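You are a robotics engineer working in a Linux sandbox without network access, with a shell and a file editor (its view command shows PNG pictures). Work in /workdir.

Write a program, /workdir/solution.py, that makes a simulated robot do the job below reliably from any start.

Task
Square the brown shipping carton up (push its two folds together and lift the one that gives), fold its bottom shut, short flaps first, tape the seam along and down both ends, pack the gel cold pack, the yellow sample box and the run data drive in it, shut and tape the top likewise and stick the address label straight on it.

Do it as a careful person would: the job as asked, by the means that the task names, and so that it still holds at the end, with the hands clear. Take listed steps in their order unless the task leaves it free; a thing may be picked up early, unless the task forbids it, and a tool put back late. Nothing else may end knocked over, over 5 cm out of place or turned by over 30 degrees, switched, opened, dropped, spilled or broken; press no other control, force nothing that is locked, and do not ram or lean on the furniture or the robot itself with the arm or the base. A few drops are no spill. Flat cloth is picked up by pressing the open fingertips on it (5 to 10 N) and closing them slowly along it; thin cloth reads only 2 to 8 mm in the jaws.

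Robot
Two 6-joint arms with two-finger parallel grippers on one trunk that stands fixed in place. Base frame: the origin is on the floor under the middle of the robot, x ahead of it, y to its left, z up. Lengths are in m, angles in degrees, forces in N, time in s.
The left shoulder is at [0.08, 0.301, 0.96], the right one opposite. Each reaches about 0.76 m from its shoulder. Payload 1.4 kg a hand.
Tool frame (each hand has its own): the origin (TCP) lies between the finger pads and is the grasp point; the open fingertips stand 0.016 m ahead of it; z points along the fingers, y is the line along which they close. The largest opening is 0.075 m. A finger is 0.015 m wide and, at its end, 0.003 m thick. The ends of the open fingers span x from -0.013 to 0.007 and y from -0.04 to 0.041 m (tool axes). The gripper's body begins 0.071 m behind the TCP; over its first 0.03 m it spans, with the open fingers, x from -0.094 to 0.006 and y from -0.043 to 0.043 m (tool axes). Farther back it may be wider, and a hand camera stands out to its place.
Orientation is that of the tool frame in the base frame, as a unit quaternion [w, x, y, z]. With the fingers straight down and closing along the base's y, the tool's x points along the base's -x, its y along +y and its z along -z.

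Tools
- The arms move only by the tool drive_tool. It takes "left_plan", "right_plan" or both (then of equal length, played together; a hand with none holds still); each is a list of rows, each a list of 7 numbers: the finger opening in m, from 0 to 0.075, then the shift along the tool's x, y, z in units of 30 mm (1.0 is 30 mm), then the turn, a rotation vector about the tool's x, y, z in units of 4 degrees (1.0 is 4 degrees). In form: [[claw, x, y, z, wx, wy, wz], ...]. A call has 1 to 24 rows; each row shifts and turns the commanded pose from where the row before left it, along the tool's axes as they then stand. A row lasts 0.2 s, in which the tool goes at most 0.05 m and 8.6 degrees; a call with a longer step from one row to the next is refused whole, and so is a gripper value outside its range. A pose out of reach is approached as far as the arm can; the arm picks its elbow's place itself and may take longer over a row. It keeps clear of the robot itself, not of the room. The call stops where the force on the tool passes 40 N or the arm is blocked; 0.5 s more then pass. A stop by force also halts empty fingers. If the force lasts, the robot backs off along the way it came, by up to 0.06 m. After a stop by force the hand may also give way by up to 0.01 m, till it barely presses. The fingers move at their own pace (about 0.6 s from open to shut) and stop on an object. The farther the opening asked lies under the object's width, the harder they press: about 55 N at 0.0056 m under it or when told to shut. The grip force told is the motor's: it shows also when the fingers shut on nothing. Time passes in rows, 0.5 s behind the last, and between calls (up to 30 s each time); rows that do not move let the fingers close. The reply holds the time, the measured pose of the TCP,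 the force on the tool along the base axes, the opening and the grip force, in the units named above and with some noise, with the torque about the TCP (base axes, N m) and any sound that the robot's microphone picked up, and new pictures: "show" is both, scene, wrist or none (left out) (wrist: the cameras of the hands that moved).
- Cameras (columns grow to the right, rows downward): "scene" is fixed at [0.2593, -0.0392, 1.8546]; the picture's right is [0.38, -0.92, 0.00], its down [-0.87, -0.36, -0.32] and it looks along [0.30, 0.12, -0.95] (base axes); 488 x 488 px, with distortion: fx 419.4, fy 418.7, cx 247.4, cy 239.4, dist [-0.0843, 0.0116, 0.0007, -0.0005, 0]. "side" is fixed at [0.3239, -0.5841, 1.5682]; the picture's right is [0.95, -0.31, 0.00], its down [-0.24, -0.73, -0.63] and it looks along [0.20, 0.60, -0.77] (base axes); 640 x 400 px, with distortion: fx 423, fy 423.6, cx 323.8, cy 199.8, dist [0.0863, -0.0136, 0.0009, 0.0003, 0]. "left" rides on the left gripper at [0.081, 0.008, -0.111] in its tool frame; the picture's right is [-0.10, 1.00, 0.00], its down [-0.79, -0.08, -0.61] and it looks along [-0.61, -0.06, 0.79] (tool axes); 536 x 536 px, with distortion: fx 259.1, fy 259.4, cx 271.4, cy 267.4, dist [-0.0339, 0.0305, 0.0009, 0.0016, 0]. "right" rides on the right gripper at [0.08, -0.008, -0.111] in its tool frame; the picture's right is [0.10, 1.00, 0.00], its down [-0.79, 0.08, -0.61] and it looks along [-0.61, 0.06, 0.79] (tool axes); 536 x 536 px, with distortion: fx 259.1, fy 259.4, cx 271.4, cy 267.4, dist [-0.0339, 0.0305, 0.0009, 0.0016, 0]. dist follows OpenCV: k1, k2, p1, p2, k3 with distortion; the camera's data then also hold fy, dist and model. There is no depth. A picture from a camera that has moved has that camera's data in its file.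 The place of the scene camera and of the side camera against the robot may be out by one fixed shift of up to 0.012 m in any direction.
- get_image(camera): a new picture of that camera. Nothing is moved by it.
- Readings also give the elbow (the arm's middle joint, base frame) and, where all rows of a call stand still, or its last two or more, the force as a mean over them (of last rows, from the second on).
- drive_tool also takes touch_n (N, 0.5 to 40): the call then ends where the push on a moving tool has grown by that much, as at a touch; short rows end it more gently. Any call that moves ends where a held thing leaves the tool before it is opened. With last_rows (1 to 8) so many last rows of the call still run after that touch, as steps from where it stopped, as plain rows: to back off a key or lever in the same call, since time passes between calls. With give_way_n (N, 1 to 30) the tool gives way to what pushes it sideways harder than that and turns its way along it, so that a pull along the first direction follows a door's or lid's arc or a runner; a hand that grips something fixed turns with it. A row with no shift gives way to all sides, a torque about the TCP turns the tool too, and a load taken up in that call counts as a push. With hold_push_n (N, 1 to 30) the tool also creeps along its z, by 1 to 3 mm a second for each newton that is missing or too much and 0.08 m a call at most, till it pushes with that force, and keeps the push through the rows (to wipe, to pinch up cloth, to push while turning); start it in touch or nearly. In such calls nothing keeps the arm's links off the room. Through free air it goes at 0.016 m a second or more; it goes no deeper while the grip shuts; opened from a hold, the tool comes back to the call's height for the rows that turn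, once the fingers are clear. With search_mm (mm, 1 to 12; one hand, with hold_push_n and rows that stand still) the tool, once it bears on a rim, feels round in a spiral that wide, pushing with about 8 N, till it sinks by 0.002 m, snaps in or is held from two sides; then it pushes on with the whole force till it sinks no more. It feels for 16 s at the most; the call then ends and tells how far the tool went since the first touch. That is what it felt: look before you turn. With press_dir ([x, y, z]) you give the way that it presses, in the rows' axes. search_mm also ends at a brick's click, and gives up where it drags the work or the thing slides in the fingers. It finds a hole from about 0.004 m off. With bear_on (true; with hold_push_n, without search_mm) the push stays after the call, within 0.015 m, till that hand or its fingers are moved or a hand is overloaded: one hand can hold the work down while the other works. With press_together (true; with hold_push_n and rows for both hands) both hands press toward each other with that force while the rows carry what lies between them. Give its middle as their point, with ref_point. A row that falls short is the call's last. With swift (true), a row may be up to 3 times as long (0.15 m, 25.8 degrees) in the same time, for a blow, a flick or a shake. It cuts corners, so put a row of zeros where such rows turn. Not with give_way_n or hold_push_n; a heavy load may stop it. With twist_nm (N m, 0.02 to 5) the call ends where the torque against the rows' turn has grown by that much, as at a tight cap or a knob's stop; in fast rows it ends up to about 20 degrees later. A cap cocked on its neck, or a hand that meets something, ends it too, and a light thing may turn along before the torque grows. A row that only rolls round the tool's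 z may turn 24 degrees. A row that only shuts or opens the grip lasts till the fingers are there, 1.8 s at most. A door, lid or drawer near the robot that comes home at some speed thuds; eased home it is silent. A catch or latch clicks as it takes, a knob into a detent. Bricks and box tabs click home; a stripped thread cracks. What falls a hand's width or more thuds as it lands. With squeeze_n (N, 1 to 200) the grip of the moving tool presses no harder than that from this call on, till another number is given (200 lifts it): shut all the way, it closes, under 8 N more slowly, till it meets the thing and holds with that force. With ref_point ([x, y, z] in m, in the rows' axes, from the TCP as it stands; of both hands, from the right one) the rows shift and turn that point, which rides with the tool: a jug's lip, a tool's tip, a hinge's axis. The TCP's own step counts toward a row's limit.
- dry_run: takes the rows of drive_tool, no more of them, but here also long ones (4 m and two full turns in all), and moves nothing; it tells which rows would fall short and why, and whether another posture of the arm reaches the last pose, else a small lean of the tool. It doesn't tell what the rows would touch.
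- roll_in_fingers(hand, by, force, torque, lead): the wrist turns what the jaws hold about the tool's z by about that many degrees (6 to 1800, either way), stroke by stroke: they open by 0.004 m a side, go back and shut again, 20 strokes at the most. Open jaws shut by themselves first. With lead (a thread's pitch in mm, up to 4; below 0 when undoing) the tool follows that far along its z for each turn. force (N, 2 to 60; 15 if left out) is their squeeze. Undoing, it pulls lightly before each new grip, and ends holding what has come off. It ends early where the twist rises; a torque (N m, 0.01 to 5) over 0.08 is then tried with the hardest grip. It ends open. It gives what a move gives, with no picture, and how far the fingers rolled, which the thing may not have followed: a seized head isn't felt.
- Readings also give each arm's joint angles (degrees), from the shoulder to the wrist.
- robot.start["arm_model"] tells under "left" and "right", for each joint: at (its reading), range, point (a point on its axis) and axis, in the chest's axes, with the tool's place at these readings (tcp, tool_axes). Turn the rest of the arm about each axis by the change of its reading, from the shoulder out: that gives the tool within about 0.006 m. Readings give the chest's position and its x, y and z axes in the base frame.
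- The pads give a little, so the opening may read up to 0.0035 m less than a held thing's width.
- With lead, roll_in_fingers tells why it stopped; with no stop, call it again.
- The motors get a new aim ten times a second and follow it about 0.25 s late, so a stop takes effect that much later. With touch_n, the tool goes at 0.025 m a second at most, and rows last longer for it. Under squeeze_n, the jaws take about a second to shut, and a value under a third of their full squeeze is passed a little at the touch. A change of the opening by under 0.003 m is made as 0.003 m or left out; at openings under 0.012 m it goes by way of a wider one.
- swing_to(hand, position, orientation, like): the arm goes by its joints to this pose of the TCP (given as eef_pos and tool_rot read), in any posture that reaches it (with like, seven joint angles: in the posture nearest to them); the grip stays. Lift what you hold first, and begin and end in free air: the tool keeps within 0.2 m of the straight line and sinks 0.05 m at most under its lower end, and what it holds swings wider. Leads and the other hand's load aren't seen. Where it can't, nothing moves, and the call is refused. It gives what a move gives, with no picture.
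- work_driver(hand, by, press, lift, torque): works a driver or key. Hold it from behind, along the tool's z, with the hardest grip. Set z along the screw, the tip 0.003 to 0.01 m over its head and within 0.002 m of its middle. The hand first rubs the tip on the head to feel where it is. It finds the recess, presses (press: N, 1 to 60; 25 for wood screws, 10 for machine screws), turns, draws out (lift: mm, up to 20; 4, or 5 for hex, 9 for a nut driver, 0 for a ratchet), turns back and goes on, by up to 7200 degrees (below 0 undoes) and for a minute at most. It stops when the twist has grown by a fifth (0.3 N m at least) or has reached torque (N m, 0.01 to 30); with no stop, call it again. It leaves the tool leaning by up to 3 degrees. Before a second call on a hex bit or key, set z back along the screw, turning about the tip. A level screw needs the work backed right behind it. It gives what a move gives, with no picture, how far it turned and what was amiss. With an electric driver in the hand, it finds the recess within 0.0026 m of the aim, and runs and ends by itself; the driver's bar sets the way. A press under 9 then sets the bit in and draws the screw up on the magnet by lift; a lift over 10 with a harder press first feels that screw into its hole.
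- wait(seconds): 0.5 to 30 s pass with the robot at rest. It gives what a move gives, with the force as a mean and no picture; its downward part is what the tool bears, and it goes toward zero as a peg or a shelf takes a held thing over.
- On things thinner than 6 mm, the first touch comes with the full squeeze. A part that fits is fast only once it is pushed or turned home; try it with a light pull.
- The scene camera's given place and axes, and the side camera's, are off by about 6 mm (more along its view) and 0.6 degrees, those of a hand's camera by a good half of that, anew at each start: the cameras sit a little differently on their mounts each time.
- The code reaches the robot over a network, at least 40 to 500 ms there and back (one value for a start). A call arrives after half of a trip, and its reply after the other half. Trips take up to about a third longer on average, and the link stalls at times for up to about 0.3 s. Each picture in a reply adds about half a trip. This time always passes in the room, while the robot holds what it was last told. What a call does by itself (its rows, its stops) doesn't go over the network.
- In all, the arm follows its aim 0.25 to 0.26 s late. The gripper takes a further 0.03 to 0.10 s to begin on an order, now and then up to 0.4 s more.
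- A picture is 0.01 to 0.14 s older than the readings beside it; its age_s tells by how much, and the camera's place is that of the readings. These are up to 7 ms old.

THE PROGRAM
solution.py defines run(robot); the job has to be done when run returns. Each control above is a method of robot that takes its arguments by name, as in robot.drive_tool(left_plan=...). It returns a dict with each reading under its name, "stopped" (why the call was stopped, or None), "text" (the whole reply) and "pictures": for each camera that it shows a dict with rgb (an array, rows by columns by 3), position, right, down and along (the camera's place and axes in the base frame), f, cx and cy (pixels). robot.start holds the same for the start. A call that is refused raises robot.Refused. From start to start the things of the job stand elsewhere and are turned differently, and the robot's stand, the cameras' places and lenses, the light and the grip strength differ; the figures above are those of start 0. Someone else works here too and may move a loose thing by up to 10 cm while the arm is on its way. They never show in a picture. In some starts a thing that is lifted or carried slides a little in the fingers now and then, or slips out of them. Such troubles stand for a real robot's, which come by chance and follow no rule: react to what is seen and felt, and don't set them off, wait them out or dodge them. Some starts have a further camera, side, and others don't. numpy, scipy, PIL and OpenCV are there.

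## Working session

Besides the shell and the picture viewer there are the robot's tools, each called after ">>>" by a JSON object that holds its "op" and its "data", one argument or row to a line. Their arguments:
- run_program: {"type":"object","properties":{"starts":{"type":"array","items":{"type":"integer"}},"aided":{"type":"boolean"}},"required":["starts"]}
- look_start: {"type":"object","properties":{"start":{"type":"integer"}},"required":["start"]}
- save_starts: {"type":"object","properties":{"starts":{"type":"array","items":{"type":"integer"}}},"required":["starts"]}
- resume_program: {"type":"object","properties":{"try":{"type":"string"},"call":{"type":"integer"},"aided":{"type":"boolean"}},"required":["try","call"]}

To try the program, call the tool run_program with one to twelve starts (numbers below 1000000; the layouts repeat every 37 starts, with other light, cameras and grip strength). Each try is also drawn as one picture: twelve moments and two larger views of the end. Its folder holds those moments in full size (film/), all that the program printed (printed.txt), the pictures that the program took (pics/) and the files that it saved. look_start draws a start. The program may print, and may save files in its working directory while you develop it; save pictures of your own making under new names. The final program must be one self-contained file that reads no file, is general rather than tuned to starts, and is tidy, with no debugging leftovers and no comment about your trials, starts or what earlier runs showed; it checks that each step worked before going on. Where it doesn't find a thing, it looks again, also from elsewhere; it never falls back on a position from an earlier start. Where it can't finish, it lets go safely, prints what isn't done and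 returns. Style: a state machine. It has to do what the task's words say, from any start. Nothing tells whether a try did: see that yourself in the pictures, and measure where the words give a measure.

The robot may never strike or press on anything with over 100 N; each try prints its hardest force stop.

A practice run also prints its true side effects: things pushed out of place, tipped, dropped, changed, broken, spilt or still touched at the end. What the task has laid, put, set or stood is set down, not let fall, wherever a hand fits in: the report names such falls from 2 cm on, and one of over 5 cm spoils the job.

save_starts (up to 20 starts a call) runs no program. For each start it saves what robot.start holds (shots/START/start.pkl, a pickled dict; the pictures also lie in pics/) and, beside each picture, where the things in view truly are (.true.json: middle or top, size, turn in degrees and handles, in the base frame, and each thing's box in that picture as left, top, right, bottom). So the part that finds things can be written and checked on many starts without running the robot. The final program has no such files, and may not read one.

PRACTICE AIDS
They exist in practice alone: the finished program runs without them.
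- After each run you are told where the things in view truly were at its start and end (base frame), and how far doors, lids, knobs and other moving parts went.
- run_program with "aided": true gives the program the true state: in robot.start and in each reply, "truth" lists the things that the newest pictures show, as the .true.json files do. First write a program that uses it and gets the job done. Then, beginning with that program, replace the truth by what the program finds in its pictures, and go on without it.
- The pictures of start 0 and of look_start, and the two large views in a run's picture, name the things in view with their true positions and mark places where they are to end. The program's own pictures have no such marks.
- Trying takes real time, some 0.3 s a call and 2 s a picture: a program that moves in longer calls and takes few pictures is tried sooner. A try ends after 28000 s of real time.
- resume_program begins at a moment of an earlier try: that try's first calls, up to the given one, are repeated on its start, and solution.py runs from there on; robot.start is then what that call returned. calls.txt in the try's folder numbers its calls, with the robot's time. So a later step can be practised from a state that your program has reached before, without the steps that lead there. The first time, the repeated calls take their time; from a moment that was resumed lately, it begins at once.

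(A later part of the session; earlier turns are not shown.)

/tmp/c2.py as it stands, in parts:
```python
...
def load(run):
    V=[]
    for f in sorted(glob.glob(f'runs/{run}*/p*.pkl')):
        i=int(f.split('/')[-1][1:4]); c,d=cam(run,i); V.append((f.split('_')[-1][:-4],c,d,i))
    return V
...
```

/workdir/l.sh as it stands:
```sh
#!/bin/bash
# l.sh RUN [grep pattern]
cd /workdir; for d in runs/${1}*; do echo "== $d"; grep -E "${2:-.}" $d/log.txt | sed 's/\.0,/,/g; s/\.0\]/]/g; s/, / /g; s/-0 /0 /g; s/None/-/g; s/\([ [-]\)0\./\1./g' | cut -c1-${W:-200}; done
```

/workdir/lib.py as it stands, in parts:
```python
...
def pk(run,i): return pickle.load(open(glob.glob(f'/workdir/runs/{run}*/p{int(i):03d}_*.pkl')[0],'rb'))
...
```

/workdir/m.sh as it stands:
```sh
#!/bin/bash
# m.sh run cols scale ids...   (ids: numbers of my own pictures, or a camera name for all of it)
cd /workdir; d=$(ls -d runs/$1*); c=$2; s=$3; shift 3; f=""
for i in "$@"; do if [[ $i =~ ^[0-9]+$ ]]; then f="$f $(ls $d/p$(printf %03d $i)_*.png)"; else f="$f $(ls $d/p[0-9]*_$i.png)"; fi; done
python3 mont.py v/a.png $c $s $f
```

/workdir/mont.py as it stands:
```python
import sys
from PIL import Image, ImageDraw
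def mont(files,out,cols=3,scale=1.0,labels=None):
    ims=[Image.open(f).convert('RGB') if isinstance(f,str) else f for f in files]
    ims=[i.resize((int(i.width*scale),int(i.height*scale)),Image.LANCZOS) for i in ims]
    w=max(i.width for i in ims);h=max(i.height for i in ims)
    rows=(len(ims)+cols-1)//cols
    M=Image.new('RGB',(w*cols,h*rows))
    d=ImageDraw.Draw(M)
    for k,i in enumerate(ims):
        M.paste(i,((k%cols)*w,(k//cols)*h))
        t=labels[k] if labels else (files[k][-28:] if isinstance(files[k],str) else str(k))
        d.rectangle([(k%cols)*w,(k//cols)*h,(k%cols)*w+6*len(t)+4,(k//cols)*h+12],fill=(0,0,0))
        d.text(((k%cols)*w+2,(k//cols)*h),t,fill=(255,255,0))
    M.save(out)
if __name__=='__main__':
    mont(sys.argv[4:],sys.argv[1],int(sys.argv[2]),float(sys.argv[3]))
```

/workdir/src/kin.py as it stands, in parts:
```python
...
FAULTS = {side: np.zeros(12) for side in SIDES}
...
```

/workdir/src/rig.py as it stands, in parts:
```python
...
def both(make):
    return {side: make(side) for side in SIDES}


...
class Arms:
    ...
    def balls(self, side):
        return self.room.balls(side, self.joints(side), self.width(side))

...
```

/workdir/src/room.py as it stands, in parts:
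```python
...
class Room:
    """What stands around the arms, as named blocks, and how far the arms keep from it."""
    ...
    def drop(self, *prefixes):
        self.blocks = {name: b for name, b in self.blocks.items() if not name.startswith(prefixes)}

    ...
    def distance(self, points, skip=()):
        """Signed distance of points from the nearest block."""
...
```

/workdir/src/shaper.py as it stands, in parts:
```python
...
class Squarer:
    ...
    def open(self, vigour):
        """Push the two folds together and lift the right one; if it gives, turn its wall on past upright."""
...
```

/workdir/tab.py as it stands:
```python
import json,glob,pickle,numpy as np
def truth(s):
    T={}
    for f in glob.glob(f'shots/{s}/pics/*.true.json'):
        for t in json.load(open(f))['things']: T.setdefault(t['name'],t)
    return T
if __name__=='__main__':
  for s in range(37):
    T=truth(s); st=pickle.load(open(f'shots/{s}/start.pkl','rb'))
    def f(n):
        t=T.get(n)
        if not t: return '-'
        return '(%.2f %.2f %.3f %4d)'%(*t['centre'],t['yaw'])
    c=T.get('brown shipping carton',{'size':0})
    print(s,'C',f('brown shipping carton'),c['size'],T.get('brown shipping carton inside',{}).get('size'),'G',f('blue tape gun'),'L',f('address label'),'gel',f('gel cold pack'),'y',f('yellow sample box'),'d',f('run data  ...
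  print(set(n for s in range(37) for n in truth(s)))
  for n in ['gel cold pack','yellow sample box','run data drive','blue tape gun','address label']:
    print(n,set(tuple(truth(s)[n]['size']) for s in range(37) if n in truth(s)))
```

View /workdir/v/a.png

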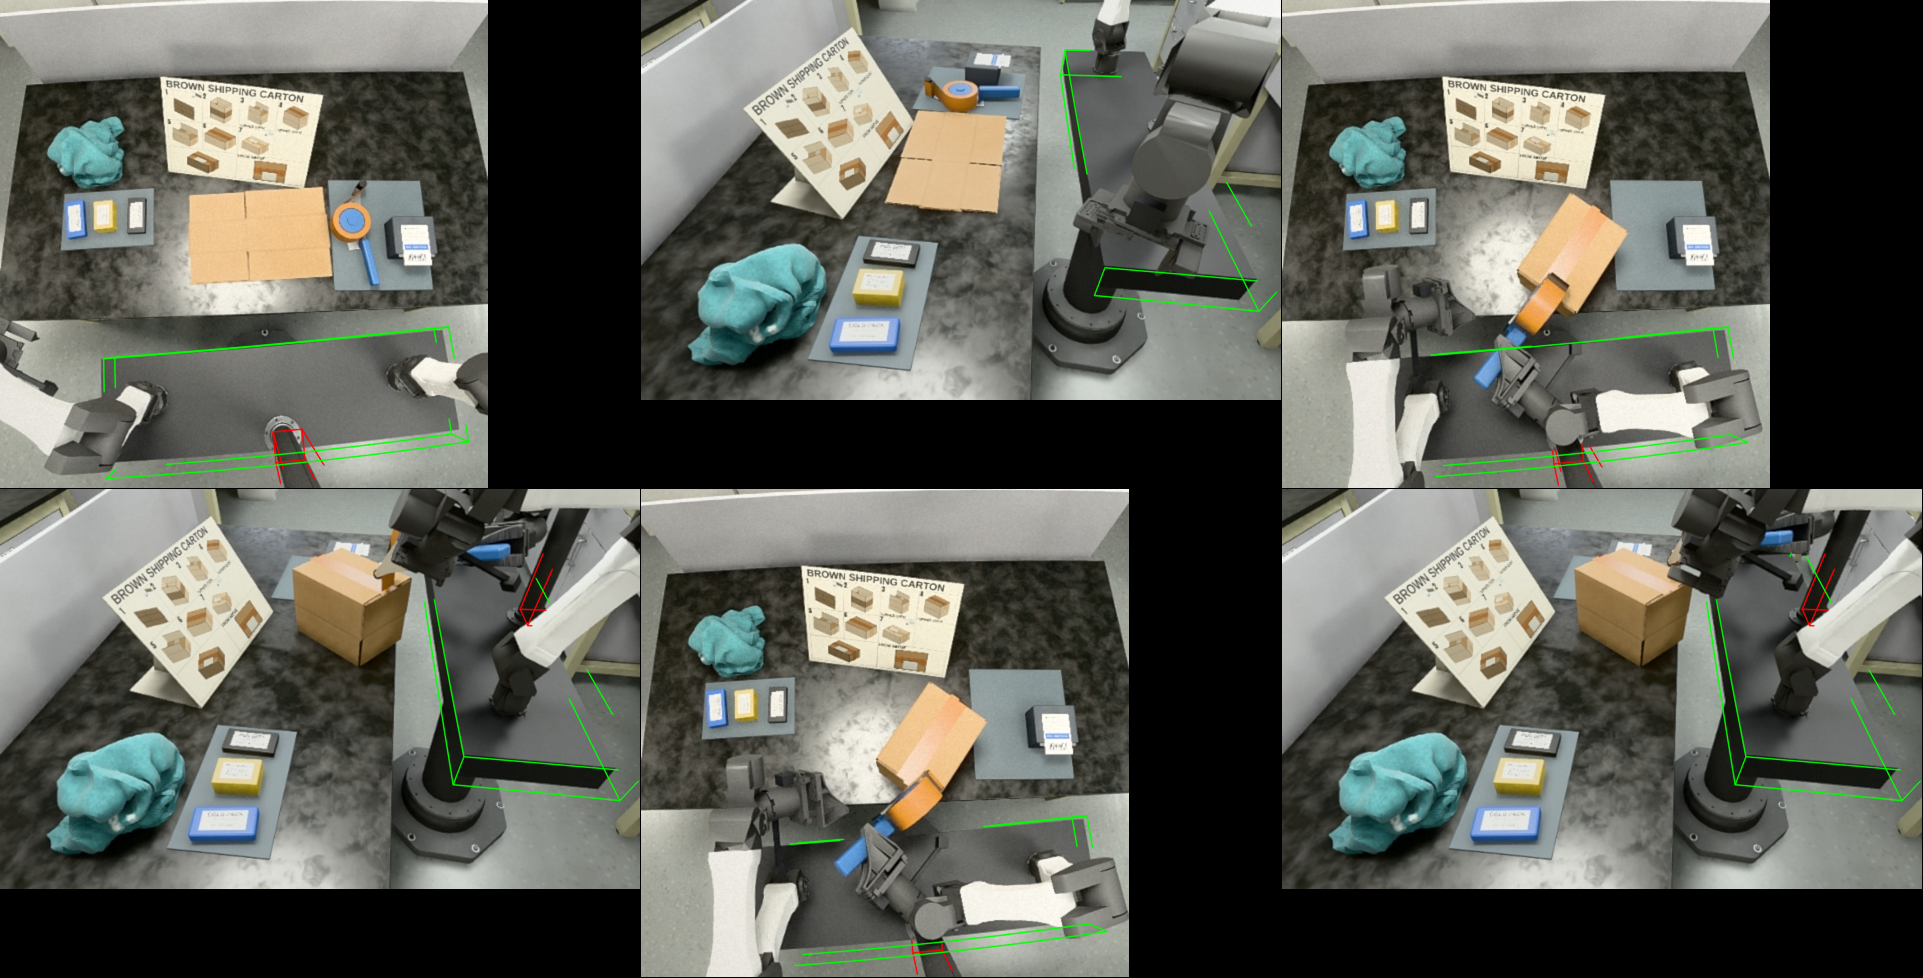

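```bash
cd /workdir && for f in runs/091*/log.txt runs/08[79]*/log.txt; do [[ $f == *175* ]] || awk -v f=$f '/^STATE/{s=$2} /robot.s body/{print substr(f,6,12), s, $1, $2, $(NF-6), $(NF-5), $(NF-4)}' $f; done; cat src/touch.py
```

```text
091_start155 square >>#109 ["left short by 0.01
091_start172 square >>#93 ["left short by 0.007
091_start177 square >>#97 ["left short by 0.01
091_start178 square >>#97 ["left short by 0.004
091_start179 tape >>#305 ["right short by 0.006
091_start182 tape >>#310 ["right short by 0.006
091_start182 tape >>#312 ["right short by 0.004
091_start182 tape >>#321 ["right short by 0.009
091_start183 survey >>#28 ["right short by 0.005
091_start183 square >>#96 ["left short by 0.003
087_start155 square >>#99 ["left short by 0.008
087_start155 square >>#104 ["left short by 0.011
087_start161 square >>#97 ["left short by 0.009
087_start165 survey >>#28 ["right short by 0.005
087_start170 square >>#81 ["left short by 0.005
087_start170 tape >>#306 ["right leant on something,


TIP_CORNERS = np.array([(x, y, 0.016) for x in (-0.009, 0.006) for y in (-0.003, 0.003)])
ATTITUDES = np.array([aim(yaw, pitch) @ rz(roll) for pitch in range(0, 101, 10)
                      for yaw in np.arange(-180, 180, 12 / max(sin(pitch), 1 / 30)) for roll in range(0, 360, 20)])


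def poses(points, R):
    T = np.tile(np.eye(4), (len(R), 1, 1))
    T[:, :3, :3], T[:, :3, 3] = R, points
    return T


def touching(R, point, normal):
    """Tool poses, one for each orientation, that have the foremost corner of the shut fingers on a surface."""
    corners = TIP_CORNERS @ R.transpose(0, 2, 1)
    depth = -corners @ normal
    weight = np.exp((depth - depth.max(1, keepdims=True)) / 0.001)
    return poses(point - (corners * weight[..., None]).sum(1) / weight.sum(1, keepdims=True), R)


class Touch:
    """A place for the fingertips on a surface, with the carton's blocks then and how the hand has turned by then."""

    def __init__(self, point, normal, blocks=None, turn=np.eye(3)):
        self.point, self.normal, self.blocks, self.turn = point, unit(normal), blocks, turn

    def off(self, gap):
        return Touch(self.point + gap * self.normal, self.normal, self.blocks, self.turn)

    def poses(self, R):
        return touching(self.turn @ R, self.point, self.normal)

    def pose(self, R):
        return self.poses(R[None])[0]

    def pressed(self, R, push, lift=0.0):
        return self.pose(R), lift * UP - push * self.normal


def rate(room, side, stacks, opening, blocks=None, others=None, touch=("carton",), skip=()):
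    """For each candidate, how well the arm takes all of its poses: 1 with ample reach and room, below 0 not at all."""
    kept = room.blocks
    solved = [ik_rows(side, T) for T in stacks]
    value = np.min([margin for _, margin in solved], 0) / 15
    for i, (Q, _) in enumerate(solved):
        alive = value > min(0.0, value.max() - 0.3)
        if blocks and blocks[i]:
            room.swap("carton", blocks[i])
        gap = room.clearance(side, Q[alive], opening, others[i] if others else None, skip, touch)
        value[alive] = np.minimum(value[alive], gap / 0.02)
        value[~alive] -= 1
    room.blocks = kept
    return np.minimum(value, 1)


def anyhow(x, y, z):
    return z > -0.1


def to_the_last(x, y, z):
    """At the last touch the slanting backs of the fingers are still clear of the surface."""
    return (z > -0.1) & (z[-1] > np.maximum(-x[-1], 0) + 0.22)


def end_on(x, y, z):
    """The soft ends of the fingers bear: they take card along, but creep under a lasting load."""
    return (z > 0.7) & (np.abs(y) < 0.2)


def cornered(x, y, z):
    """A hard corner of a finger bears: it has less friction, but doesn't creep."""
    return (np.abs(y) > 0.9 * z) & (np.abs(y) < 1.38 * z) & (np.abs(x) > 0.2)


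def cornered_at_first(x, y, z):
    return cornered(x[:3], y[:3], z[:3]).all(0) & (z > 0.1)


def candidates(room, side, touches, now, manner, others=None):
    """The orientations in which the shut fingers best follow these touches, best first, with ratings and likings."""
    facing = np.array([-t.normal @ t.turn @ ATTITUDES for t in touches])
    usable = manner(*facing.transpose(2, 0, 1)).all(0)
    R, square = ATTITUDES[usable], facing[:, usable, 2].min(0)
    value = rate(room, side, [t.poses(R) for t in touches], 0.0, [t.blocks for t in touches], others, ("carton", "table"))
    liking = 0.6 * np.minimum(square, 0.7) + 0.05 * np.einsum("nij,ij->n", R, now)
    order = np.argsort(-value - liking)
    kept = np.r_[order[:16], order[16:80:4], order[80:272:12]]
    return R[kept], value[kept], liking[kept]


def attitudes(arms, touches, manner=anyhow):
    """An orientation for each hand, with the two arms clear of each other, and their rating."""
    R, value, liking = zip(*(candidates(arms.room, side, touches[side], arms.at(side)[:3, :3], manner) for side in SIDES))
    value = np.minimum.outer(*value)
    for pair in zip(*(touches[side] for side in SIDES)):
        (a, a_radii), (b, b_radii) = (shy(arms.room.balls(side, ik_rows(side, touch.poses(some))[0], 0.0))
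                                      for side, touch, some in zip(SIDES, pair, R))
        gaps = apart((np.repeat(a, len(b), 0), a_radii), (np.tile(b, (len(a), 1, 1)), b_radii))
        value = np.minimum(value, gaps.reshape(value.shape) / 0.02)
    i, j = np.unravel_index(np.argmax(1.5 * value + np.add.outer(*liking)), value.shape)
    return {"left": R[0][i], "right": R[1][j]}, value[i, j]


def best_spot(spots, limits, costs, rating, patience=45):
    """The spot whose rating less its cost is highest, and that rating. Ratings take time; each is capped by its limit."""
    bounds, rated = np.minimum(limits, 0.8), {}
    for _ in range(patience):
        i = np.argmax(bounds - costs)
        if i in rated:
            break
        value = rating(spots[i])
        rated[i] = min(value, limits[i])
        bounds = np.minimum(bounds, max(value, -1) + np.linalg.norm((spots - spots[i]) / (0.04, 0.03, 10), axis=1))
    i = max(rated, key=lambda i: min(rated[i], 0.8) - costs[i])
    return spots[i], rated[i]


def grid(*ranges):
    return np.stack(np.meshgrid(*ranges), -1).reshape(-1, len(ranges)).astype(float)
```

```bash
cd /workdir && W=240 ./l.sh 091_start177 | awk '/STATE long_flaps/{p=1} p' | grep -v -E '^glance|^find|gun width' | head -70
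```

```text
STATE long_flaps #189 sim 295 real 416 cpu 15
station [.36 -.08 42] .95
rating move the carton 1.0
SEE p86 Inverted [.36 -.083 42.193] [-2 95 1 93] .8 sk -1 | in [.359 -.081 .921 43] tilt 90 wall 88 b [88 92 -2 -4] t [0 0 1 -]
rating fold the flaps 1.0
reached [82.777 78.131]
SEE p94 Inverted [.359 -.079 40.723] [48 94 46 93] .73 sk 0 | in [.359 -.078 .921 41] tilt 90 wall 88 b [90 90 47 48] t [0 0 2 -]
STATE long_flaps #244 sim 369 real 527 cpu 19
station [.36 -.08 42] .95
STATE take_gun #244 sim 369 real 528 cpu 21
park [.498 -.557 59.601] 1.0 .195
rating take the tape gun .907
STATE take_gun #265 sim 402 real 583 cpu 23
rating take the tape gun 1.0
gun shift [-1 -6 3] [0 0 -0] 1.0
STATE tape #278 sim 416 real 603 cpu 24
gun shift [3 -1 -0] [-.1 2.4 -.4] 1.0
rating tape the carton .787
gun shift [0 0 0] [0 0 0] .0
gun shift [0 0 0] [0 0 0] .0
!! again the tape gun missed the carton
STATE recover #300 sim 439 real 649 cpu 24
SEE p117 Inverted [.359 -.08 40.193] [81 90 93 90] .71 sk -2 | in [.355 -.073 .921 41] tilt 90 wall 88 b [89 89 53 52] t [0 0 1 1]
STATE tape #305 sim 442 real 658 cpu 25
gun shift [0 0 0] [0 0 0] .0
rating tape the carton .687
gun shift [0 0 0] [0 0 0] .0
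gun shift [0 0 0] [0 0 0] .0
!! again the tape gun missed the carton
STATE recover #327 sim 465 real 708 cpu 25
SEE p127 Inverted [.357 -.078 40.011] [81 90 88 90] .73 sk -1 | in [.352 -.071 .921 41] tilt 90 wall 88 b [90 89 53 53] t [0 0 1 -]
STATE tape #332 sim 468 real 715 cpu 26
gun shift [0 0 0] [0 0 0] .0
rating tape the carton .603
gun shift [0 0 0] [0 0 0] .0
gun shift [0 0 0] [0 0 0] .0
!! again the tape gun missed the carton
STATE recover #353 sim 485 real 757 cpu 26
SEE p137 Inverted [.355 -.075 39.998] [81 90 93 90] .72 sk -1 | in [.351 -.068 .921 41] tilt 90 wall 88 b [89 89 53 53] t [0 0 1 -]
STATE tape #358 sim 488 real 766 cpu 26
gun shift [0 0 0] [0 0 0] .0
rating tape the carton .553
gun shift [0 0 0] [0 0 0] .0
gun shift [0 0 0] [0 0 0] .0
!! again the tape gun missed the carton
STATE recover #379 sim 505 real 806 cpu 27
SEE p147 Inverted [.353 -.073 39.889] [82 90 89 90] .73 sk -1 | in [.349 -.066 .921 41] tilt 90 wall 88 b [90 89 53 53] t [0 0 1 -]
STATE tape #384 sim 508 real 815 cpu 27
gun shift [0 0 0] [0 0 0] .0
rating tape the carton .482
gun shift [0 0 0] [0 0 0] .0
gun shift [0 0 0] [0 0 0] .0
!! again the tape gun missed the carton
STATE recover #405 sim 525 real 853 cpu 28
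SEE p157 Inverted [.351 -.071 39.69] [81 90 89 90] .73 sk -1 | in [.347 -.063 .921 40] tilt 90 wall 88 b [90 89 53 53] t [0 0 1 -]
STATE tape #410 sim 528 real 860 cpu 28
END tape #410 real 860
```

```bash
cd /workdir && ./m.sh 091_start177 4 0.85 106 107 108 109 111 112 113 114 115 116 117 118; sed -n '278,300p' runs/091_start177/calls.txt | tr '\n' ';'; cat > /tmp/b.py <<'E'
from lib import *
for i in range(105,119):
    d=pk('091_start177',i); t=d['T']['blue tape gun']; print(i,d['n'],np.delete(d['r']['right_joint angles'],2),d['r']['right_eef_pos'],d['r']['right_grip_width'],d['r']['right_wrist_force'],t['centre'],t['handles'],t.get('tilt'))
E
./p /tmp/b.py
```

```text
278 415.9 s drive_tool;279 416.0 s get_image;280 421.6 s drive_tool;281 424.2 s drive_tool;282 424.2 s get_image;283 424.4 s get_image;284 424.6 s get_image;285 424.7 s get_image;286 426.0 s drive_tool;287 427.0 s drive_tool;288 428.0 s drive_tool;289 429.0 s drive_tool;290 430.0 s drive_tool;291 431.0 s drive_tool;292 431.9 s drive_tool;293 432.7 s drive_tool;294 432.8 s get_image;295 433.9 s drive_tool;296 434.7 s drive_tool;297 435.5 s drive_tool;298 435.6 s get_image;299 437.1 s drive_tool;300 438.9 s drive_tool;105 272 [-30.7  58.6  49.5  69.1  94.   89.3] [0.5133, -0.5317, 0.8357] 0.0499 [-4.7, 2.4, -0.7] [0.534, -0.464, 0.774] [[0.502, -0.553, 0.774]] 0
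106 273 [-30.7  58.6  49.5  69.1  94.   89.3] [0.5133, -0.5317, 0.8357] 0.0499 [-4.7, 2.4, -0.7] [0.534, -0.464, 0.774] [[0.502, -0.553, 0.774]] 0
107 276 [-30.8  63.2  56.7  57.1  94.   89.3] [0.5147, -0.5333, 0.7663] 0.0499 [-2.7, 1.4, 1.8] [0.534, -0.464, 0.774] [[0.502, -0.553, 0.774]] 0
108 279 [-30.8  58.4  47.1  71.   94.1  89.8] [0.516, -0.5347, 0.8478] 0.0218 [6.1, -2.9, -3.9] [0.538, -0.467, 0.855] [[0.501, -0.554, 0.856]] 1
109 282 [-16.1  20.3 119.7 -52.1  37.1  33.5] [0.5536, -0.2889, 1.0272] 0.0218 [3.3, -0.1, -4.1] [0.668, -0.243, 1.021] [[0.584, -0.288, 1.028]] 143
110 283 [-16.1  20.3 119.7 -52.1  37.1  33.5] [0.5536, -0.2889, 1.0272] 0.0218 [3.3, -0.1, -4.1] [0.668, -0.243, 1.021] [[0.584, -0.288, 1.028]] 143
111 284 [-16.1  20.3 119.7 -52.1  37.1  33.5] [0.5536, -0.2889, 1.0272] 0.0218 [3.3, -0.1, -4.1] [0.668, -0.243, 1.021] [[0.584, -0.288, 1.028]] 143
112 285 [-16.1  20.3 119.7 -52.1  37.1  33.5] [0.5536, -0.2889, 1.0272] 0.0218 [3.3, -0.1, -4.1] [0.668, -0.243, 1.021] [[0.584, -0.288, 1.028]] 143
113 294 [-16.1  20.3 119.7 -52.1  37.1  33.5] [0.5537, -0.2889, 1.0271] 0.0218 [2.5, -0.9, -5.1] [0.668, -0.242, 1.02] [[0.584, -0.288, 1.028]] 143
114 298 [-15.3  17.6 122.6 -55.7  37.3  32.7] [0.5439, -0.2805, 1.0402] 0.0218 [0.1, -0.7, -6.0] [0.657, -0.231, 1.039] [[0.574, -0.277, 1.042]] 147
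115 303 [-17.   13.9 111.6 -40.5  36.   32.7] [0.5558, -0.296, 1.0991] 0.0218 [-0.5, -0.1, -6.1] [0.669, -0.245, 1.097] [[0.585, -0.291, 1.101]] 146
116 304 [-17.   13.9 111.6 -40.5  36.   32.7] [0.5558, -0.296, 1.0991] 0.0218 [-0.5, -0.1, -6.1] [0.669, -0.245, 1.097] [[0.585, -0.291, 1.101]] 146
117 305 [-17.   13.9 111.6 -40.5  36.   32.7] [0.5558, -0.296, 1.0991] 0.0218 [-0.5, -0.1, -6.1] [0.669, -0.245, 1.097] [[0.585, -0.291, 1.101]] 146
118 306 [-17.   13.9 111.6 -40.5  36.   32.7] [0.5558, -0.296, 1.0991] 0.0218 [-0.5, -0.1, -6.1] [0.669, -0.245, 1.097] [[0.585, -0.291, 1.101]] 146
```

View /workdir/v/a.png

```text
The path /workdir/v/a.png does not exist. Please provide a valid path.
```

```bash
cd /workdir && ls -la v | head; df -h . | tail -1; ./m.sh 091_start177 4 0.85 106 107 108 109 111 112 113 114 115 116 117 118; ls -la v/a.png
```

```text
total 3592
drwxr-xr-x  2 agent agent    4096 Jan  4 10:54 .
drwxr-xr-x 10 agent agent    4096 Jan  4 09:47 ..
-rw-r--r--  1 agent agent 2308894 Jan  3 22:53 b.png
-rw-r--r--  1 agent agent 1359496 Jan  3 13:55 c.png
/dev/vda        252G   14G   68G  17% /
-rw-r--r-- 1 agent agent 3285099 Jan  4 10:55 v/a.png
```

View /workdir/v/a.png

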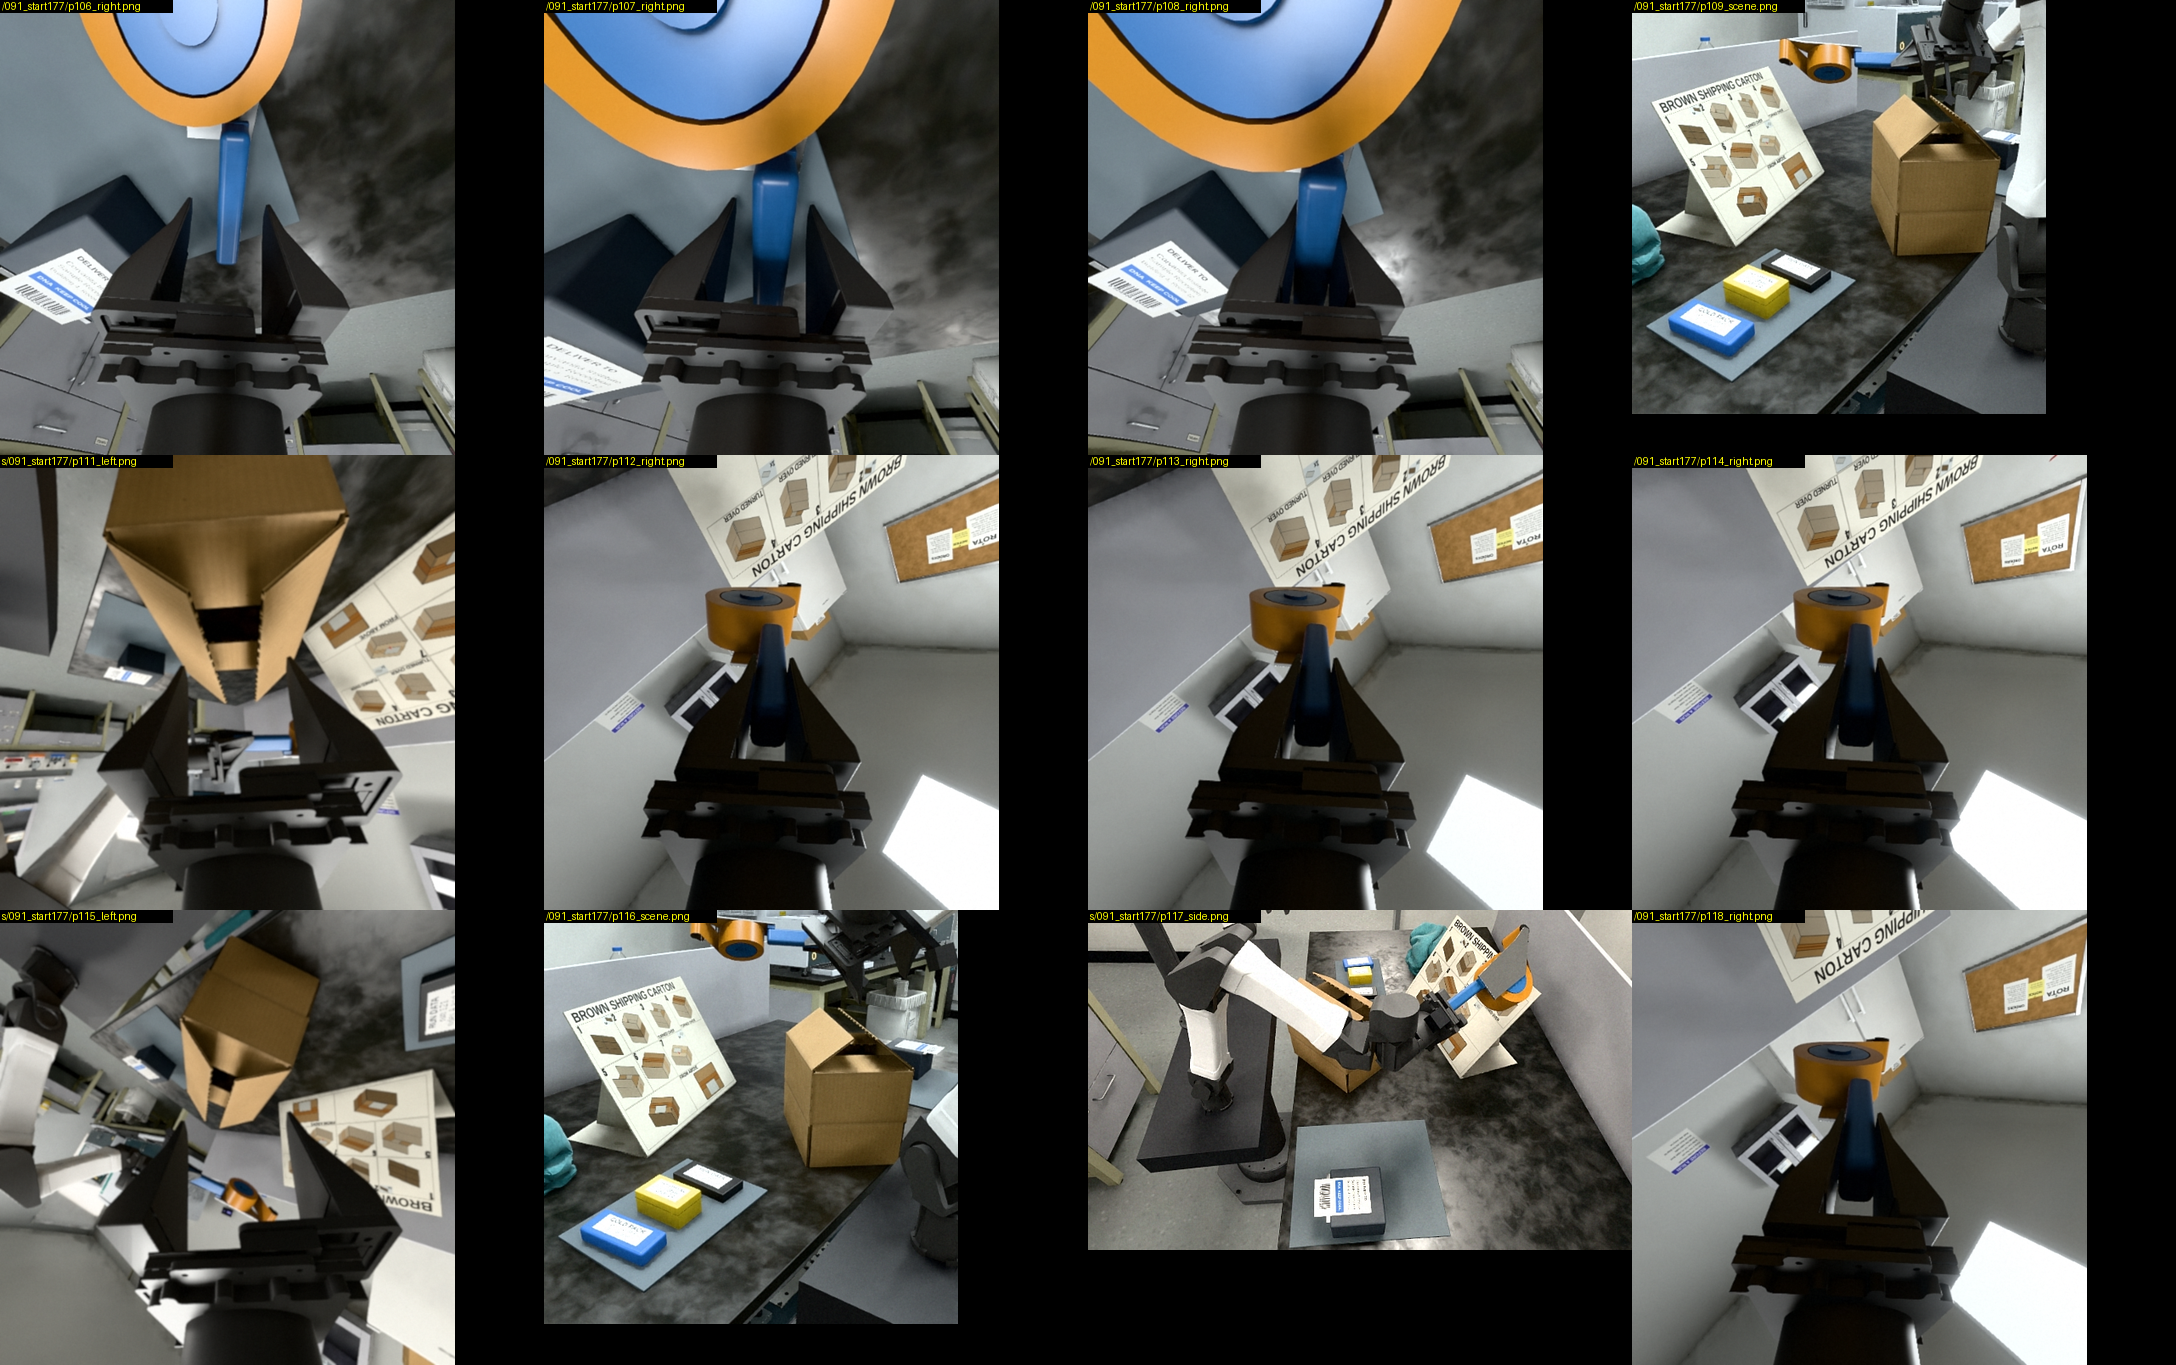

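```bash
cd /workdir && cat > /tmp/b.py <<'E'
from lib import *
R=Room(); R.drop('stand')
for d in sorted(glob.glob('runs/09[01]_*')+glob.glob('runs/08[1-9]_*')):
    o=[]
    for f in sorted(glob.glob(d+'/p*_right.pkl')):
        p=pickle.load(open(f,'rb')); q=np.delete(p['r']['right_joint angles'],2)
        if q[0]<70: continue
        FAULTS.update(both(lambda k:np.zeros(12)))
        c,r=R.balls('right',q,.022); g=R.distance(c[0])-r
        if g.min()<.075: o.append('#%d %.3f %d %s'%(p['n'],g.min(),len(g)-g.argmin(),c[0][g.argmin()]))
    if o: print(d[5:],*o)
E
./p /tmp/b.py; grep -E "robot.s body" runs/091_start1{79,82}/log.txt runs/087_start170/log.txt | cut -c1-260; cat plan.py
```

```text
081_start106 #289 0.050 9 [ 0.058 -0.015  1.076] #599 0.040 10 [0.048 0.012 1.05 ]
081_start132 #292 0.059 10 [0.067 0.005 1.066]
081_start134 #34 0.019 11 [0.018 0.011 1.007] #290 0.032 10 [0.04  0.015 1.103] #623 0.070 9 [ 0.077 -0.044  1.051]
081_start136 #268 0.074 9 [ 0.082 -0.043  1.077] #629 0.074 9 [ 0.082 -0.02   1.04 ]
081_start144 #31 0.073 6 [ 0.073 -0.046  1.161] #283 0.057 10 [ 0.065 -0.001  1.077] #652 0.069 9 [ 0.076 -0.047  1.037]
081_start38 #289 0.045 10 [0.051 0.05  1.063]
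081_start88 #282 0.045 10 [0.053 0.015 1.062]
081_start94 #288 0.047 10 [0.055 0.024 1.077]
081_start96 #36 0.058 9 [0.065 0.049 1.08 ]
087_start156 #33 0.074 6 [ 0.075 -0.036  1.159] #280 0.041 10 [0.049 0.038 1.067]
087_start161 #33 0.066 11 [ 0.065 -0.044  1.056] #318 0.054 9 [ 0.062 -0.028  1.066] #629 0.047 10 [0.055 0.001 1.042]
087_start163 #282 0.074 10 [0.082 0.001 1.071]
087_start165 #30 0.069 7 [ 0.074 -0.054  1.138] #279 0.027 10 [0.035 0.021 1.094]
087_start166 #301 0.042 10 [0.048 0.054 1.071]
087_start170 #36 0.052 5 [0.053 0.03  1.106] #299 0.032 9 [0.04  0.005 1.137]
091_start155 #694 0.069 9 [ 0.077 -0.028  1.033]
091_start172 #309 0.040 10 [0.048 0.034 1.093]
091_start174 #294 0.063 9 [ 0.071 -0.047  1.06 ]
091_start175 #342 0.007 10 [0.015 0.026 1.102] #351 0.010 10 [0.018 0.027 1.094] #364 0.006 10 [0.014 0.02  1.103] #375 0.006 10 [0.014 0.019 1.107] #386 0.006 10 [0.014 0.019 1.107]
091_start177 #30 0.032 9 [0.04  0.017 1.053]
091_start178 #302 0.052 9 [ 0.06  -0.029  1.069]
091_start179 #298 0.026 10 [0.033 0.049 1.103]
091_start182 #314 0.016 10 [0.023 0.046 1.116] #621 0.074 9 [ 0.082 -0.028  1.039]
091_start183 #301 0.027 10 [0.035 0.034 1.105]
091_start184 #300 0.072 9 [ 0.079 -0.043  1.064]
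runs/091_start179/log.txt:  >>#305 ["right hand out of reach, approached as far as the arm can: row 3 (row 3: the arm would meet the robot's body; short by 0.006 m and 0.0 degrees)"]
runs/091_start182/log.txt:  >>#310 ["right hand out of reach, approached as far as the arm can: row 4 (row 4: the arm would meet the robot's body; short by 0.006 m and 0.0 degrees)"]
runs/091_start182/log.txt:  >>#312 ["right hand out of reach, approached as far as the arm can: row 1 (row 1: the arm would meet the robot's body; short by 0.004 m and 0.0 degrees)"]
runs/091_start182/log.txt:  >>#321 ["right hand out of reach, approached as far as the arm can: row 2 (row 2: the arm would meet the robot's body; short by 0.009 m and 1.0 degrees)"]
runs/087_start170/log.txt:  >>#81 ["left hand out of reach, approached as far as the arm can: row 7 (row 7: the arm would meet the robot's body; short by 0.005 m and 1.0 degrees)"]
runs/087_start170/log.txt:  >>#306 ["right hand out of reach, approached as far as the arm can: row 3 (row 3: the arm would meet the robot's body; short by 0.007 m and 0.0 degrees)", 'the right forearm leant on something, up to 4 N']
"""offline: all plans for a layout"""
exec(open('/workdir/lib.py').read())
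import sys,time
from multiprocessing import Pool
L=pickle.load(open('/workdir/layouts.pkl','rb')); L[22]['leaflet']=vec(.543,.192,6); L[33]['leaflet']=vec(.625,.13,0); L[34]['leaflet']=vec(.62,.1,4)
def setup(i):
    class R: start=start(0)
    job=Job(R); b=job.bench; b.room.drop('unseen'); l=L[i]
    for n in l:
        if n!='flat carton': b.note(n,on_table(l[n]))
    b.note('tool board',b.places['address label']); b.note('goods board',b.places['yellow sample box']); b.brink=on_table((l['address label'][0]-.18,0,0)); b.note_carton(Tube(np.array(l['flat carton']),(2,)))
    return job
def one(i):
    global log
    o=[]; job=setup(i); b=job.bench; t0=time.time(); f=lambda x:'%.2f %.2f %d'%tuple(x)
    def log(*a):
        if a[0] in('station','park'): o.append('%s(%s)=%.1f'%(a[0][0],f(a[1]),a[2]))
        if a[0]=='flat to': o.append('F(%s)=%.1f'%(f(a[2]-a[1]),a[3]))
    def convey(grips,goal,push,lift=0,land=0): o.append('%s%.1f'%('S' if abs(grips['left'][1][1])>.5 else 'L' if abs(grips['left'][1][0])>.5 else 'D',job.mover.plan(grips,goal,lift,land)[0]))
    def fold(w,e): b.note_carton(job.folder.folded(b.carton,w,e*.585)); o.append('|'); return e
    job.mover.convey=convey; job.squarer.drag=b.note_carton; job.mover.tip=lambda g:b.note_carton(Inverted(g,(0,)*4)); b.see_carton=lambda *g:b.carton; job.folder.fold=fold
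    job.squarer.make_room(); b.note_carton(job.squarer.opened(b.carton.spot)._replace(angles=(90,))); job.stand_up(); job.lock_walls(); job.short_flaps(); job.long_flaps()
    o.append('g%.1f'%job.gun.ratings(b.places['tape gun'][None],NATURAL).max()); job.gun.find_park(); b.note('tape gun',job.gun.park); b.note_carton(b.carton._replace(angles=(90,)*4))
    job.turn_over(); job.packer.tops={'yellow sample box':vec(-.034,0)}; o.append('Y%.1f'%job.packer.plan_shift(b.carton,(-.034,0))[0]); job.short_flaps(); job.long_flaps()
    return '%d '%i+' '.join(o).replace('0.','.').replace('1.0','1')+' %ds'%(time.time()-t0)
if __name__=='__main__':
    with Pool(2) as p:
        for r in p.imap(one,[int(a) for a in sys.argv[1:]] or range(37)): print(r,flush=True)
```

```bash
cd /workdir && sed -n 1,175p src/shaper.py; W=240 ./l.sh 091_start158 | awk '/STATE turn_over/{p=1} p' | head -24
```

```text
def stations(headings):
    return grid(np.arange(0.33, 0.57, 0.01), np.arange(-0.14, 0.27, 0.01), headings)


def needs(value, what):
    log('rating', what, value) #D
    if value < -0.3:
        raise GiveUp("the arms can't reach to " + what)


class Mover:
    """Moves the carton between two fingertips."""

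    def __init__(self, bench):
        self.bench, self.arms = bench, bench.arms

    def plan(self, grips, goal, lift=0.0, land=0.0, carton=None):
        """Rating of a move to a spot by way of a lift, and each hand's pose with its push at a share of the way."""
        carton = carton or self.bench.carton

        def touch(side, share, height):
            (point, normal), way = grips[side], share * (goal - carton.spot)
            F = moved(carton._replace(spot=carton.spot + way).frame, height * UP)
            blocks = [(F @ pose(point - END * normal), (0.3, 2 * END, 0.3))] if land else carton.blocks(F)
            return Touch(apply(F, point), F[:3, :3] @ normal, blocks, rz(way[2]))

        R, value = attitudes(self.arms, both(lambda side: [touch(side, 0, 0).off(0.025), touch(side, 0, 0), touch(side, 0.5, lift),
                                                           touch(side, 1, land), touch(side, 1, land).off(0.025)]), cornered)
        return value, lambda side, share, height, push=0.0, gap=0.0: touch(side, share, height).off(gap).pressed(R[side], push, 0.6 * (height > 0))

    def convey(self, grips, goal, push, lift=0.0, land=0.0):
        """With a height to land at, the carton is given time to swing round the fingertips. It is let slip the last
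        millimetres: pressed on the table, it would slide between them under the full squeeze and go askew."""
        arms, (value, hand) = self.arms, self.plan(grips, goal, lift, land)
        needs(value, "move the carton")
        arms.claw = both(lambda side: 0.0)
        self.bench.approach(both(lambda side: hand(side, 0, 0, gap=0.03)[0]))
        arms.settle(both(lambda side: hand(side, 0, 0, gap=0.014)[0]))
        arms.move(both(lambda side: [hand(side, 0, 0), hand(side, 0, 0, push)]), 0.008)
        arms.move(both(lambda side: [hand(side, share, lift, push) for share in np.linspace(0, 1, 6)]), 0.009, 3)
        self.bench.peek('conveyed') #D
        if land:
            arms.hold(2.5)
        low = land + (0.012 if land else 0.3 * lift)
        arms.move(both(lambda side: hand(side, 1, low, push)), 0.008)
        self.bench.peek('landed') #D
        arms.move(both(lambda side: hand(side, 1, low, gap=0.004)), 0.004)
        arms.move(both(lambda side: hand(side, 1, low, gap=0.03)), 0.008)

    def station(self, rating, headings, limits=None, skip=()):
        """The spot, free and not far off, at which the standing carton is rated best."""
        spots = stations(headings)
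        free = self.bench.floor_room(spots, around(plate(0.185, 0.255, 0), 6), 0.035, skip) / 0.015
        spots, free = spots[free > min(0, free.max() - 0.5)], free[free > min(0, free.max() - 0.5)]
        costs = np.linalg.norm((spots - self.bench.carton.spot) / (1.5, 1.5, 400), axis=1)
        goal, value = best_spot(spots, free if limits is None else np.minimum(free, limits(spots)), costs, rating)
        log('station', goal, value) #D
        return goal, value

    def bring(self, rating, headings, limits=None, skip=()):
        """Move the standing carton to a station unless it is nearly as well placed already."""
        goal, best = self.station(rating, headings, limits, skip)
        for lead in (0.004, 0.008, 0.013, 0.013):
            carton = self.bench.carton
            if rating(carton.spot) > min(best, 0.8) - 0.3 and apply(inv(self.bench.brink), carton.polygons())[..., 0].min() > -0.05:
                return
            if carton.is_loose():
                self.tip(goal)
            else:
                self.hop(goal, lead)
            self.bench.see_carton()

    def hop(self, goal, lead):
        """Take the standing carton by its short or its long walls as far toward a spot as the arms can follow.
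        If it slides on the table, it trails the hands, which lead it by so much."""
        carton, lift = self.bench.carton, 0.015 if self.bench.carton.LEGS else 0.0
        hops = [(both(lambda side: on_wall(walls[side], 0.015)), carton.spot + share * (goal - carton.spot), share)
                for walls in (SHORT, LONG) for share in (1, 0.8, 0.6, 0.4, 0.2)]
        grips, goal, _ = max(hops, key=lambda hop: 3 * min(self.plan(*hop[:2], lift)[0], 0.5) + hop[2])
        lag = 0 if lift else lead / (np.linalg.norm((goal - carton.spot) * (1, 1, 0.0015)) + 0.001)
        self.convey(grips, goal + lag * (goal - carton.spot), 6.5, lift)
        self.bench.note_carton(carton._replace(spot=goal))

    def plan_tip(self, goal):
        """Rating and the left hand's poses for tipping the open tube on its far end by a long flap, to stand at a spot."""
        carton = self.bench.carton
        lying = isinstance(carton, Tube)
        here, there = (spot(on_table(x) @ pose((ahead, 0, 0))) for x, ahead in ((carton.spot, 0.1355 if lying else -0.088), (goal, -0.088)))
        grips = np.array([pose((0, y, 0), aim(yaw, 90, 90)) for y in (0, -0.03, 0.03) for yaw in (-30, -20, -38, -10)])

        def hand(share, tilt, lift=0.0, bend=0.0, dip=0.0, gap=0.0):
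            edge = on_table(here + share * (there - here)) @ pose(lift * UP, ry(tilt))
            return edge @ pose((-0.186, 0.0008 * bend, 0.174), ry(-bend)) @ pose((-0.07 - gap, 0, 0), ry(dip)) @ grips

        tilt, dip, raised = (0, 12, 18) if lying else (90, -15, 70)
        stacks = [hand(0, tilt, dip=dip, gap=0.05), hand(0, tilt, dip=dip), hand(0, raised, 0.005), hand(0.5, raised / 2 + 25, 0.012),
                  hand(1, 50, 0.012), hand(1, 62), hand(1, 76, bend=6), hand(1, 90, bend=15), hand(1, 90, dip=-22, gap=0.04)]
        ratings = rate(self.bench.room, "left", stacks, 0.04, touch=(), skip=("carton",)) - np.arange(len(grips)) / 100
        return ratings.max(), [stack[ratings.argmax()] for stack in stacks]

    def tip(self, goal):
        """Till a flap is folded in, the walls would fold up under a squeeze; so the tube is moved by one flap."""
        arms, (value, path) = self.arms, self.plan_tip(goal)
        needs(value, "stand the carton up")
        self.bench.stand_aside("right")
        arms.claw["left"] = 0.045
        self.bench.approach({"left": path[0]})
        arms.settle({"left": path[0]})
        arms.move({"left": path[1]}, 0.012)
        arms.grip("left", 0.0, squeeze_n=30)
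        self.bench.peek('pinched %.4f' % arms.width('left')) #D
        if arms.width("left") > 0.0005:
            arms.move({"left": path[2:-1]}, 0.014, 4)
            self.bench.note_carton(Inverted(goal, (0,) * 4))
        self.bench.peek('tipped %.4f' % arms.width('left')) #D
        arms.grip("left", 0.07, squeeze_n=200)
        arms.move({"left": arms.at("left") @ pose((0, 0, -0.05))})


class Squarer:
    """Opens the flat carton into a square tube."""

    SQUEEZE = ((9, 0), (18, 0.003), (25, 0.006), (25, 0.014), (22, 0.024), (18, 0.04), (13, 0.06), (9, 0.09), (5, 0.12))
    DRAG = {"left": vec(-0.03, 0.05, 0.009), "right": vec(-0.03, -0.17, 0.011)}

    def __init__(self, bench):
        self.bench, self.arms = bench, bench.arms

    @staticmethod
    def finger(side, y, z, lean):
        return tip_at((0, y, z), rx(-SIGN[side] * lean) @ ry(172 - 100 * z))

    @staticmethod
    def shift(angle):
        return np.interp(angle, (48, 110), (0, 0.16))

    def arc(self, side, angle):
        """The right hand turns its wall up while the left one, just off the table, pushes the carton along under it."""
        if side == "left":
            return self.finger(side, 0.123 - self.shift(angle), 0.013, max(10, angle - 62))
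        return self.finger(side, -0.121 - 0.16 * cos(angle) - self.shift(angle), 0.16 * sin(angle), 0.4 * angle - 5)

    def opened(self, x):
        return Tube(spot(on_table(x) @ pose((0, -self.shift(122), 0))), (58,))

    def ratings(self, spots):
        """How well the hands get at both folds of the flat carton at each spot."""
        keys = {"left": [self.finger("left", 0.137, 0, 10), self.arc("left", 85), self.arc("left", 122)],
                "right": [self.finger("right", -0.307, 0, -5), self.arc("right", 80), self.arc("right", 122)]}
        values = [rate(self.bench.room, side, [frames(spots) @ T for T in keys[side]], 0.0, touch=(), skip=("table", "carton"))
                  for side in SIDES]
        free = self.bench.floor_room(spots, around(rectangle(-0.137, 0.137, -0.29, 0.12, 0), 8), 0.05)
        return np.min([*values, free / 0.015], 0)

    def make_room(self):
        spots, here = stations(range(-24, 33, 4)), self.bench.carton.spot
        goal, best = best_spot(spots, self.ratings(spots), np.linalg.norm((spots - here) / (0.8, 0.8, 200), axis=1),
                               lambda x: self.plan_bend(self.opened(x))[0])
        log('flat to', here, goal, best) #D
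        for share in (0.7, 0.45, 0.2):
            here = self.bench.carton.spot
            value = min(self.ratings(here[None])[0], self.plan_bend(self.opened(here))[0])
            if value > share * min(best, 0.8) or (np.abs(here - goal) < (0.008, 0.008, 3)).all():
                return
            self.drag(Tube(goal, (2,)))

    def drag(self, goal):
        """Slide the flat carton under two fingertips."""
        arms, carton = self.arms, self.bench.carton
        above = (0.03 + 0.172 * sin(carton.angles[0])) * UP
        touches = both(lambda side: [flat.touch(self.DRAG[side], UP) for flat in (goal._replace(spot=carton.spot), goal)])
        R, value = attitudes(arms, touches, end_on)
        needs(value, "move the flat carton")
STATE turn_over #329 sim 614 real 971 cpu 21
station [.47 -.04 40] 1.0
rating move the carton .775
glance carton p119 .813 .812
SEE p123 Inverted [.469 -.038 42.187] [88 84 88 81] .79 sk -1 | in [.465 -.04 .921 43] tilt 90 wall 88 b [90 90 90 90] t [0 - 1 1]
station [.43 .08 15] .343
rating move the carton .908
glance carton p127 .77 .764
SEE p131 Upright [.424 .035 35.714] [11 8 6 5] .51 sk -2 | front [.392 .017 39] wall 88 b [90 90 90 90] t [-1 0 - 14]
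SEE p131 Upright [.431 .051 41.823] [19 11 0 -4] .47 sk -1 | front [.392 .017 39] wall 88 b [90 90 90 90] t [-1 0 - 14]
SEE p135 Upright [.427 .04 38.157] [4 6 2 2] .47 sk -2 | front [.392 .017 39] wall 88 b [90 90 90 90] t [-1 0 - 14]
SEE p135 Upright [.424 .047 38.319] [5 11 1 -6] .47 sk 2 | front [.392 .017 39] wall 88 b [90 90 90 90] t [-1 0 - 14]
SEE p139 Upright [.424 .046 37.621] [6 12 2 -3] .49 sk 2 | front [.392 .017 39] wall 88 b [90 90 90 90] t [-1 0 - 14]
SEE p139 Upright [.426 .045 38.383] [6 11 1 -5] .5 sk 0 | front [.392 .017 39] wall 88 b [90 90 90 90] t [-1 0 - 14]
STATE pack #376 sim 707 real 1128 cpu 31
station [.41 .08 0] .472
rating move the carton 1.0
glance carton p143 .786 .786
SEE p147 Upright [.405 .088 -.856] [18 15 2 -18] .48 sk 1 | front [.364 .083 -1] wall 88 b [90 90 90 90] t [-1 0 - 14]
SEE p147 Upright [.405 .088 -.782] [17 14 1 16] .54 sk 1 | front [.364 .083 -1] wall 88 b [90 90 90 90] t [-1 0 - 14]
find gel cold pack p150 [.471 .465 -3.505] err [0 2 0] .79 .85 True
glance gel cold pack p153 .786 .782
pick gel cold pack .58 [0 0 -1] width .056
STATE pack #410 sim 778 real 1214 cpu 37
```

```bash
cd /workdir && grep -n "AS_READ =" -B3 -A3 src/kin.py; grep -E "leaflet|brink" runs/091_start158/log.txt; ./m.sh 091_start158 4 0.9 124 125 126 127 128 129 130 131; sed -n '343,360p' runs/091_start158/calls.txt | tr '\n' ';'; ls runs/091_start158/film
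```

```text
19-
20-# How far each arm's base (shift, turn) and joint zeros lie from what its readings assume; measured at the start.
21-FAULTS = {side: np.zeros(12) for side in SIDES}
22:AS_READ = np.zeros(12)
23-
24-
25-def vec(*a):
brink [0.34, 0.0, 0.0] 0.262 0.075
find leaflet p20 [0.842, 0.074, 13.132] err None 0.9 0.61 True
343 643.2 s get_image;344 643.9 s get_image;345 644.7 s get_image;346 645.4 s get_image;347 657.1 s drive_tool;348 662.3 s drive_tool;349 662.7 s get_image;350 663.5 s get_image;351 664.2 s get_image;352 665.0 s get_image;353 666.5 s drive_tool;354 667.6 s drive_tool;355 670.0 s drive_tool;356 675.7 s drive_tool;357 677.7 s drive_tool;358 681.2 s wait;359 684.6 s drive_tool;360 687.5 s drive_tool;00_0s.png
01_74s.png
02_169s.png
03_285s.png
04_403s.png
05_511s.png
06_645s.png
07_766s.png
08_806s.png
09_832s.png
10_873s.png
11_914s.png
```

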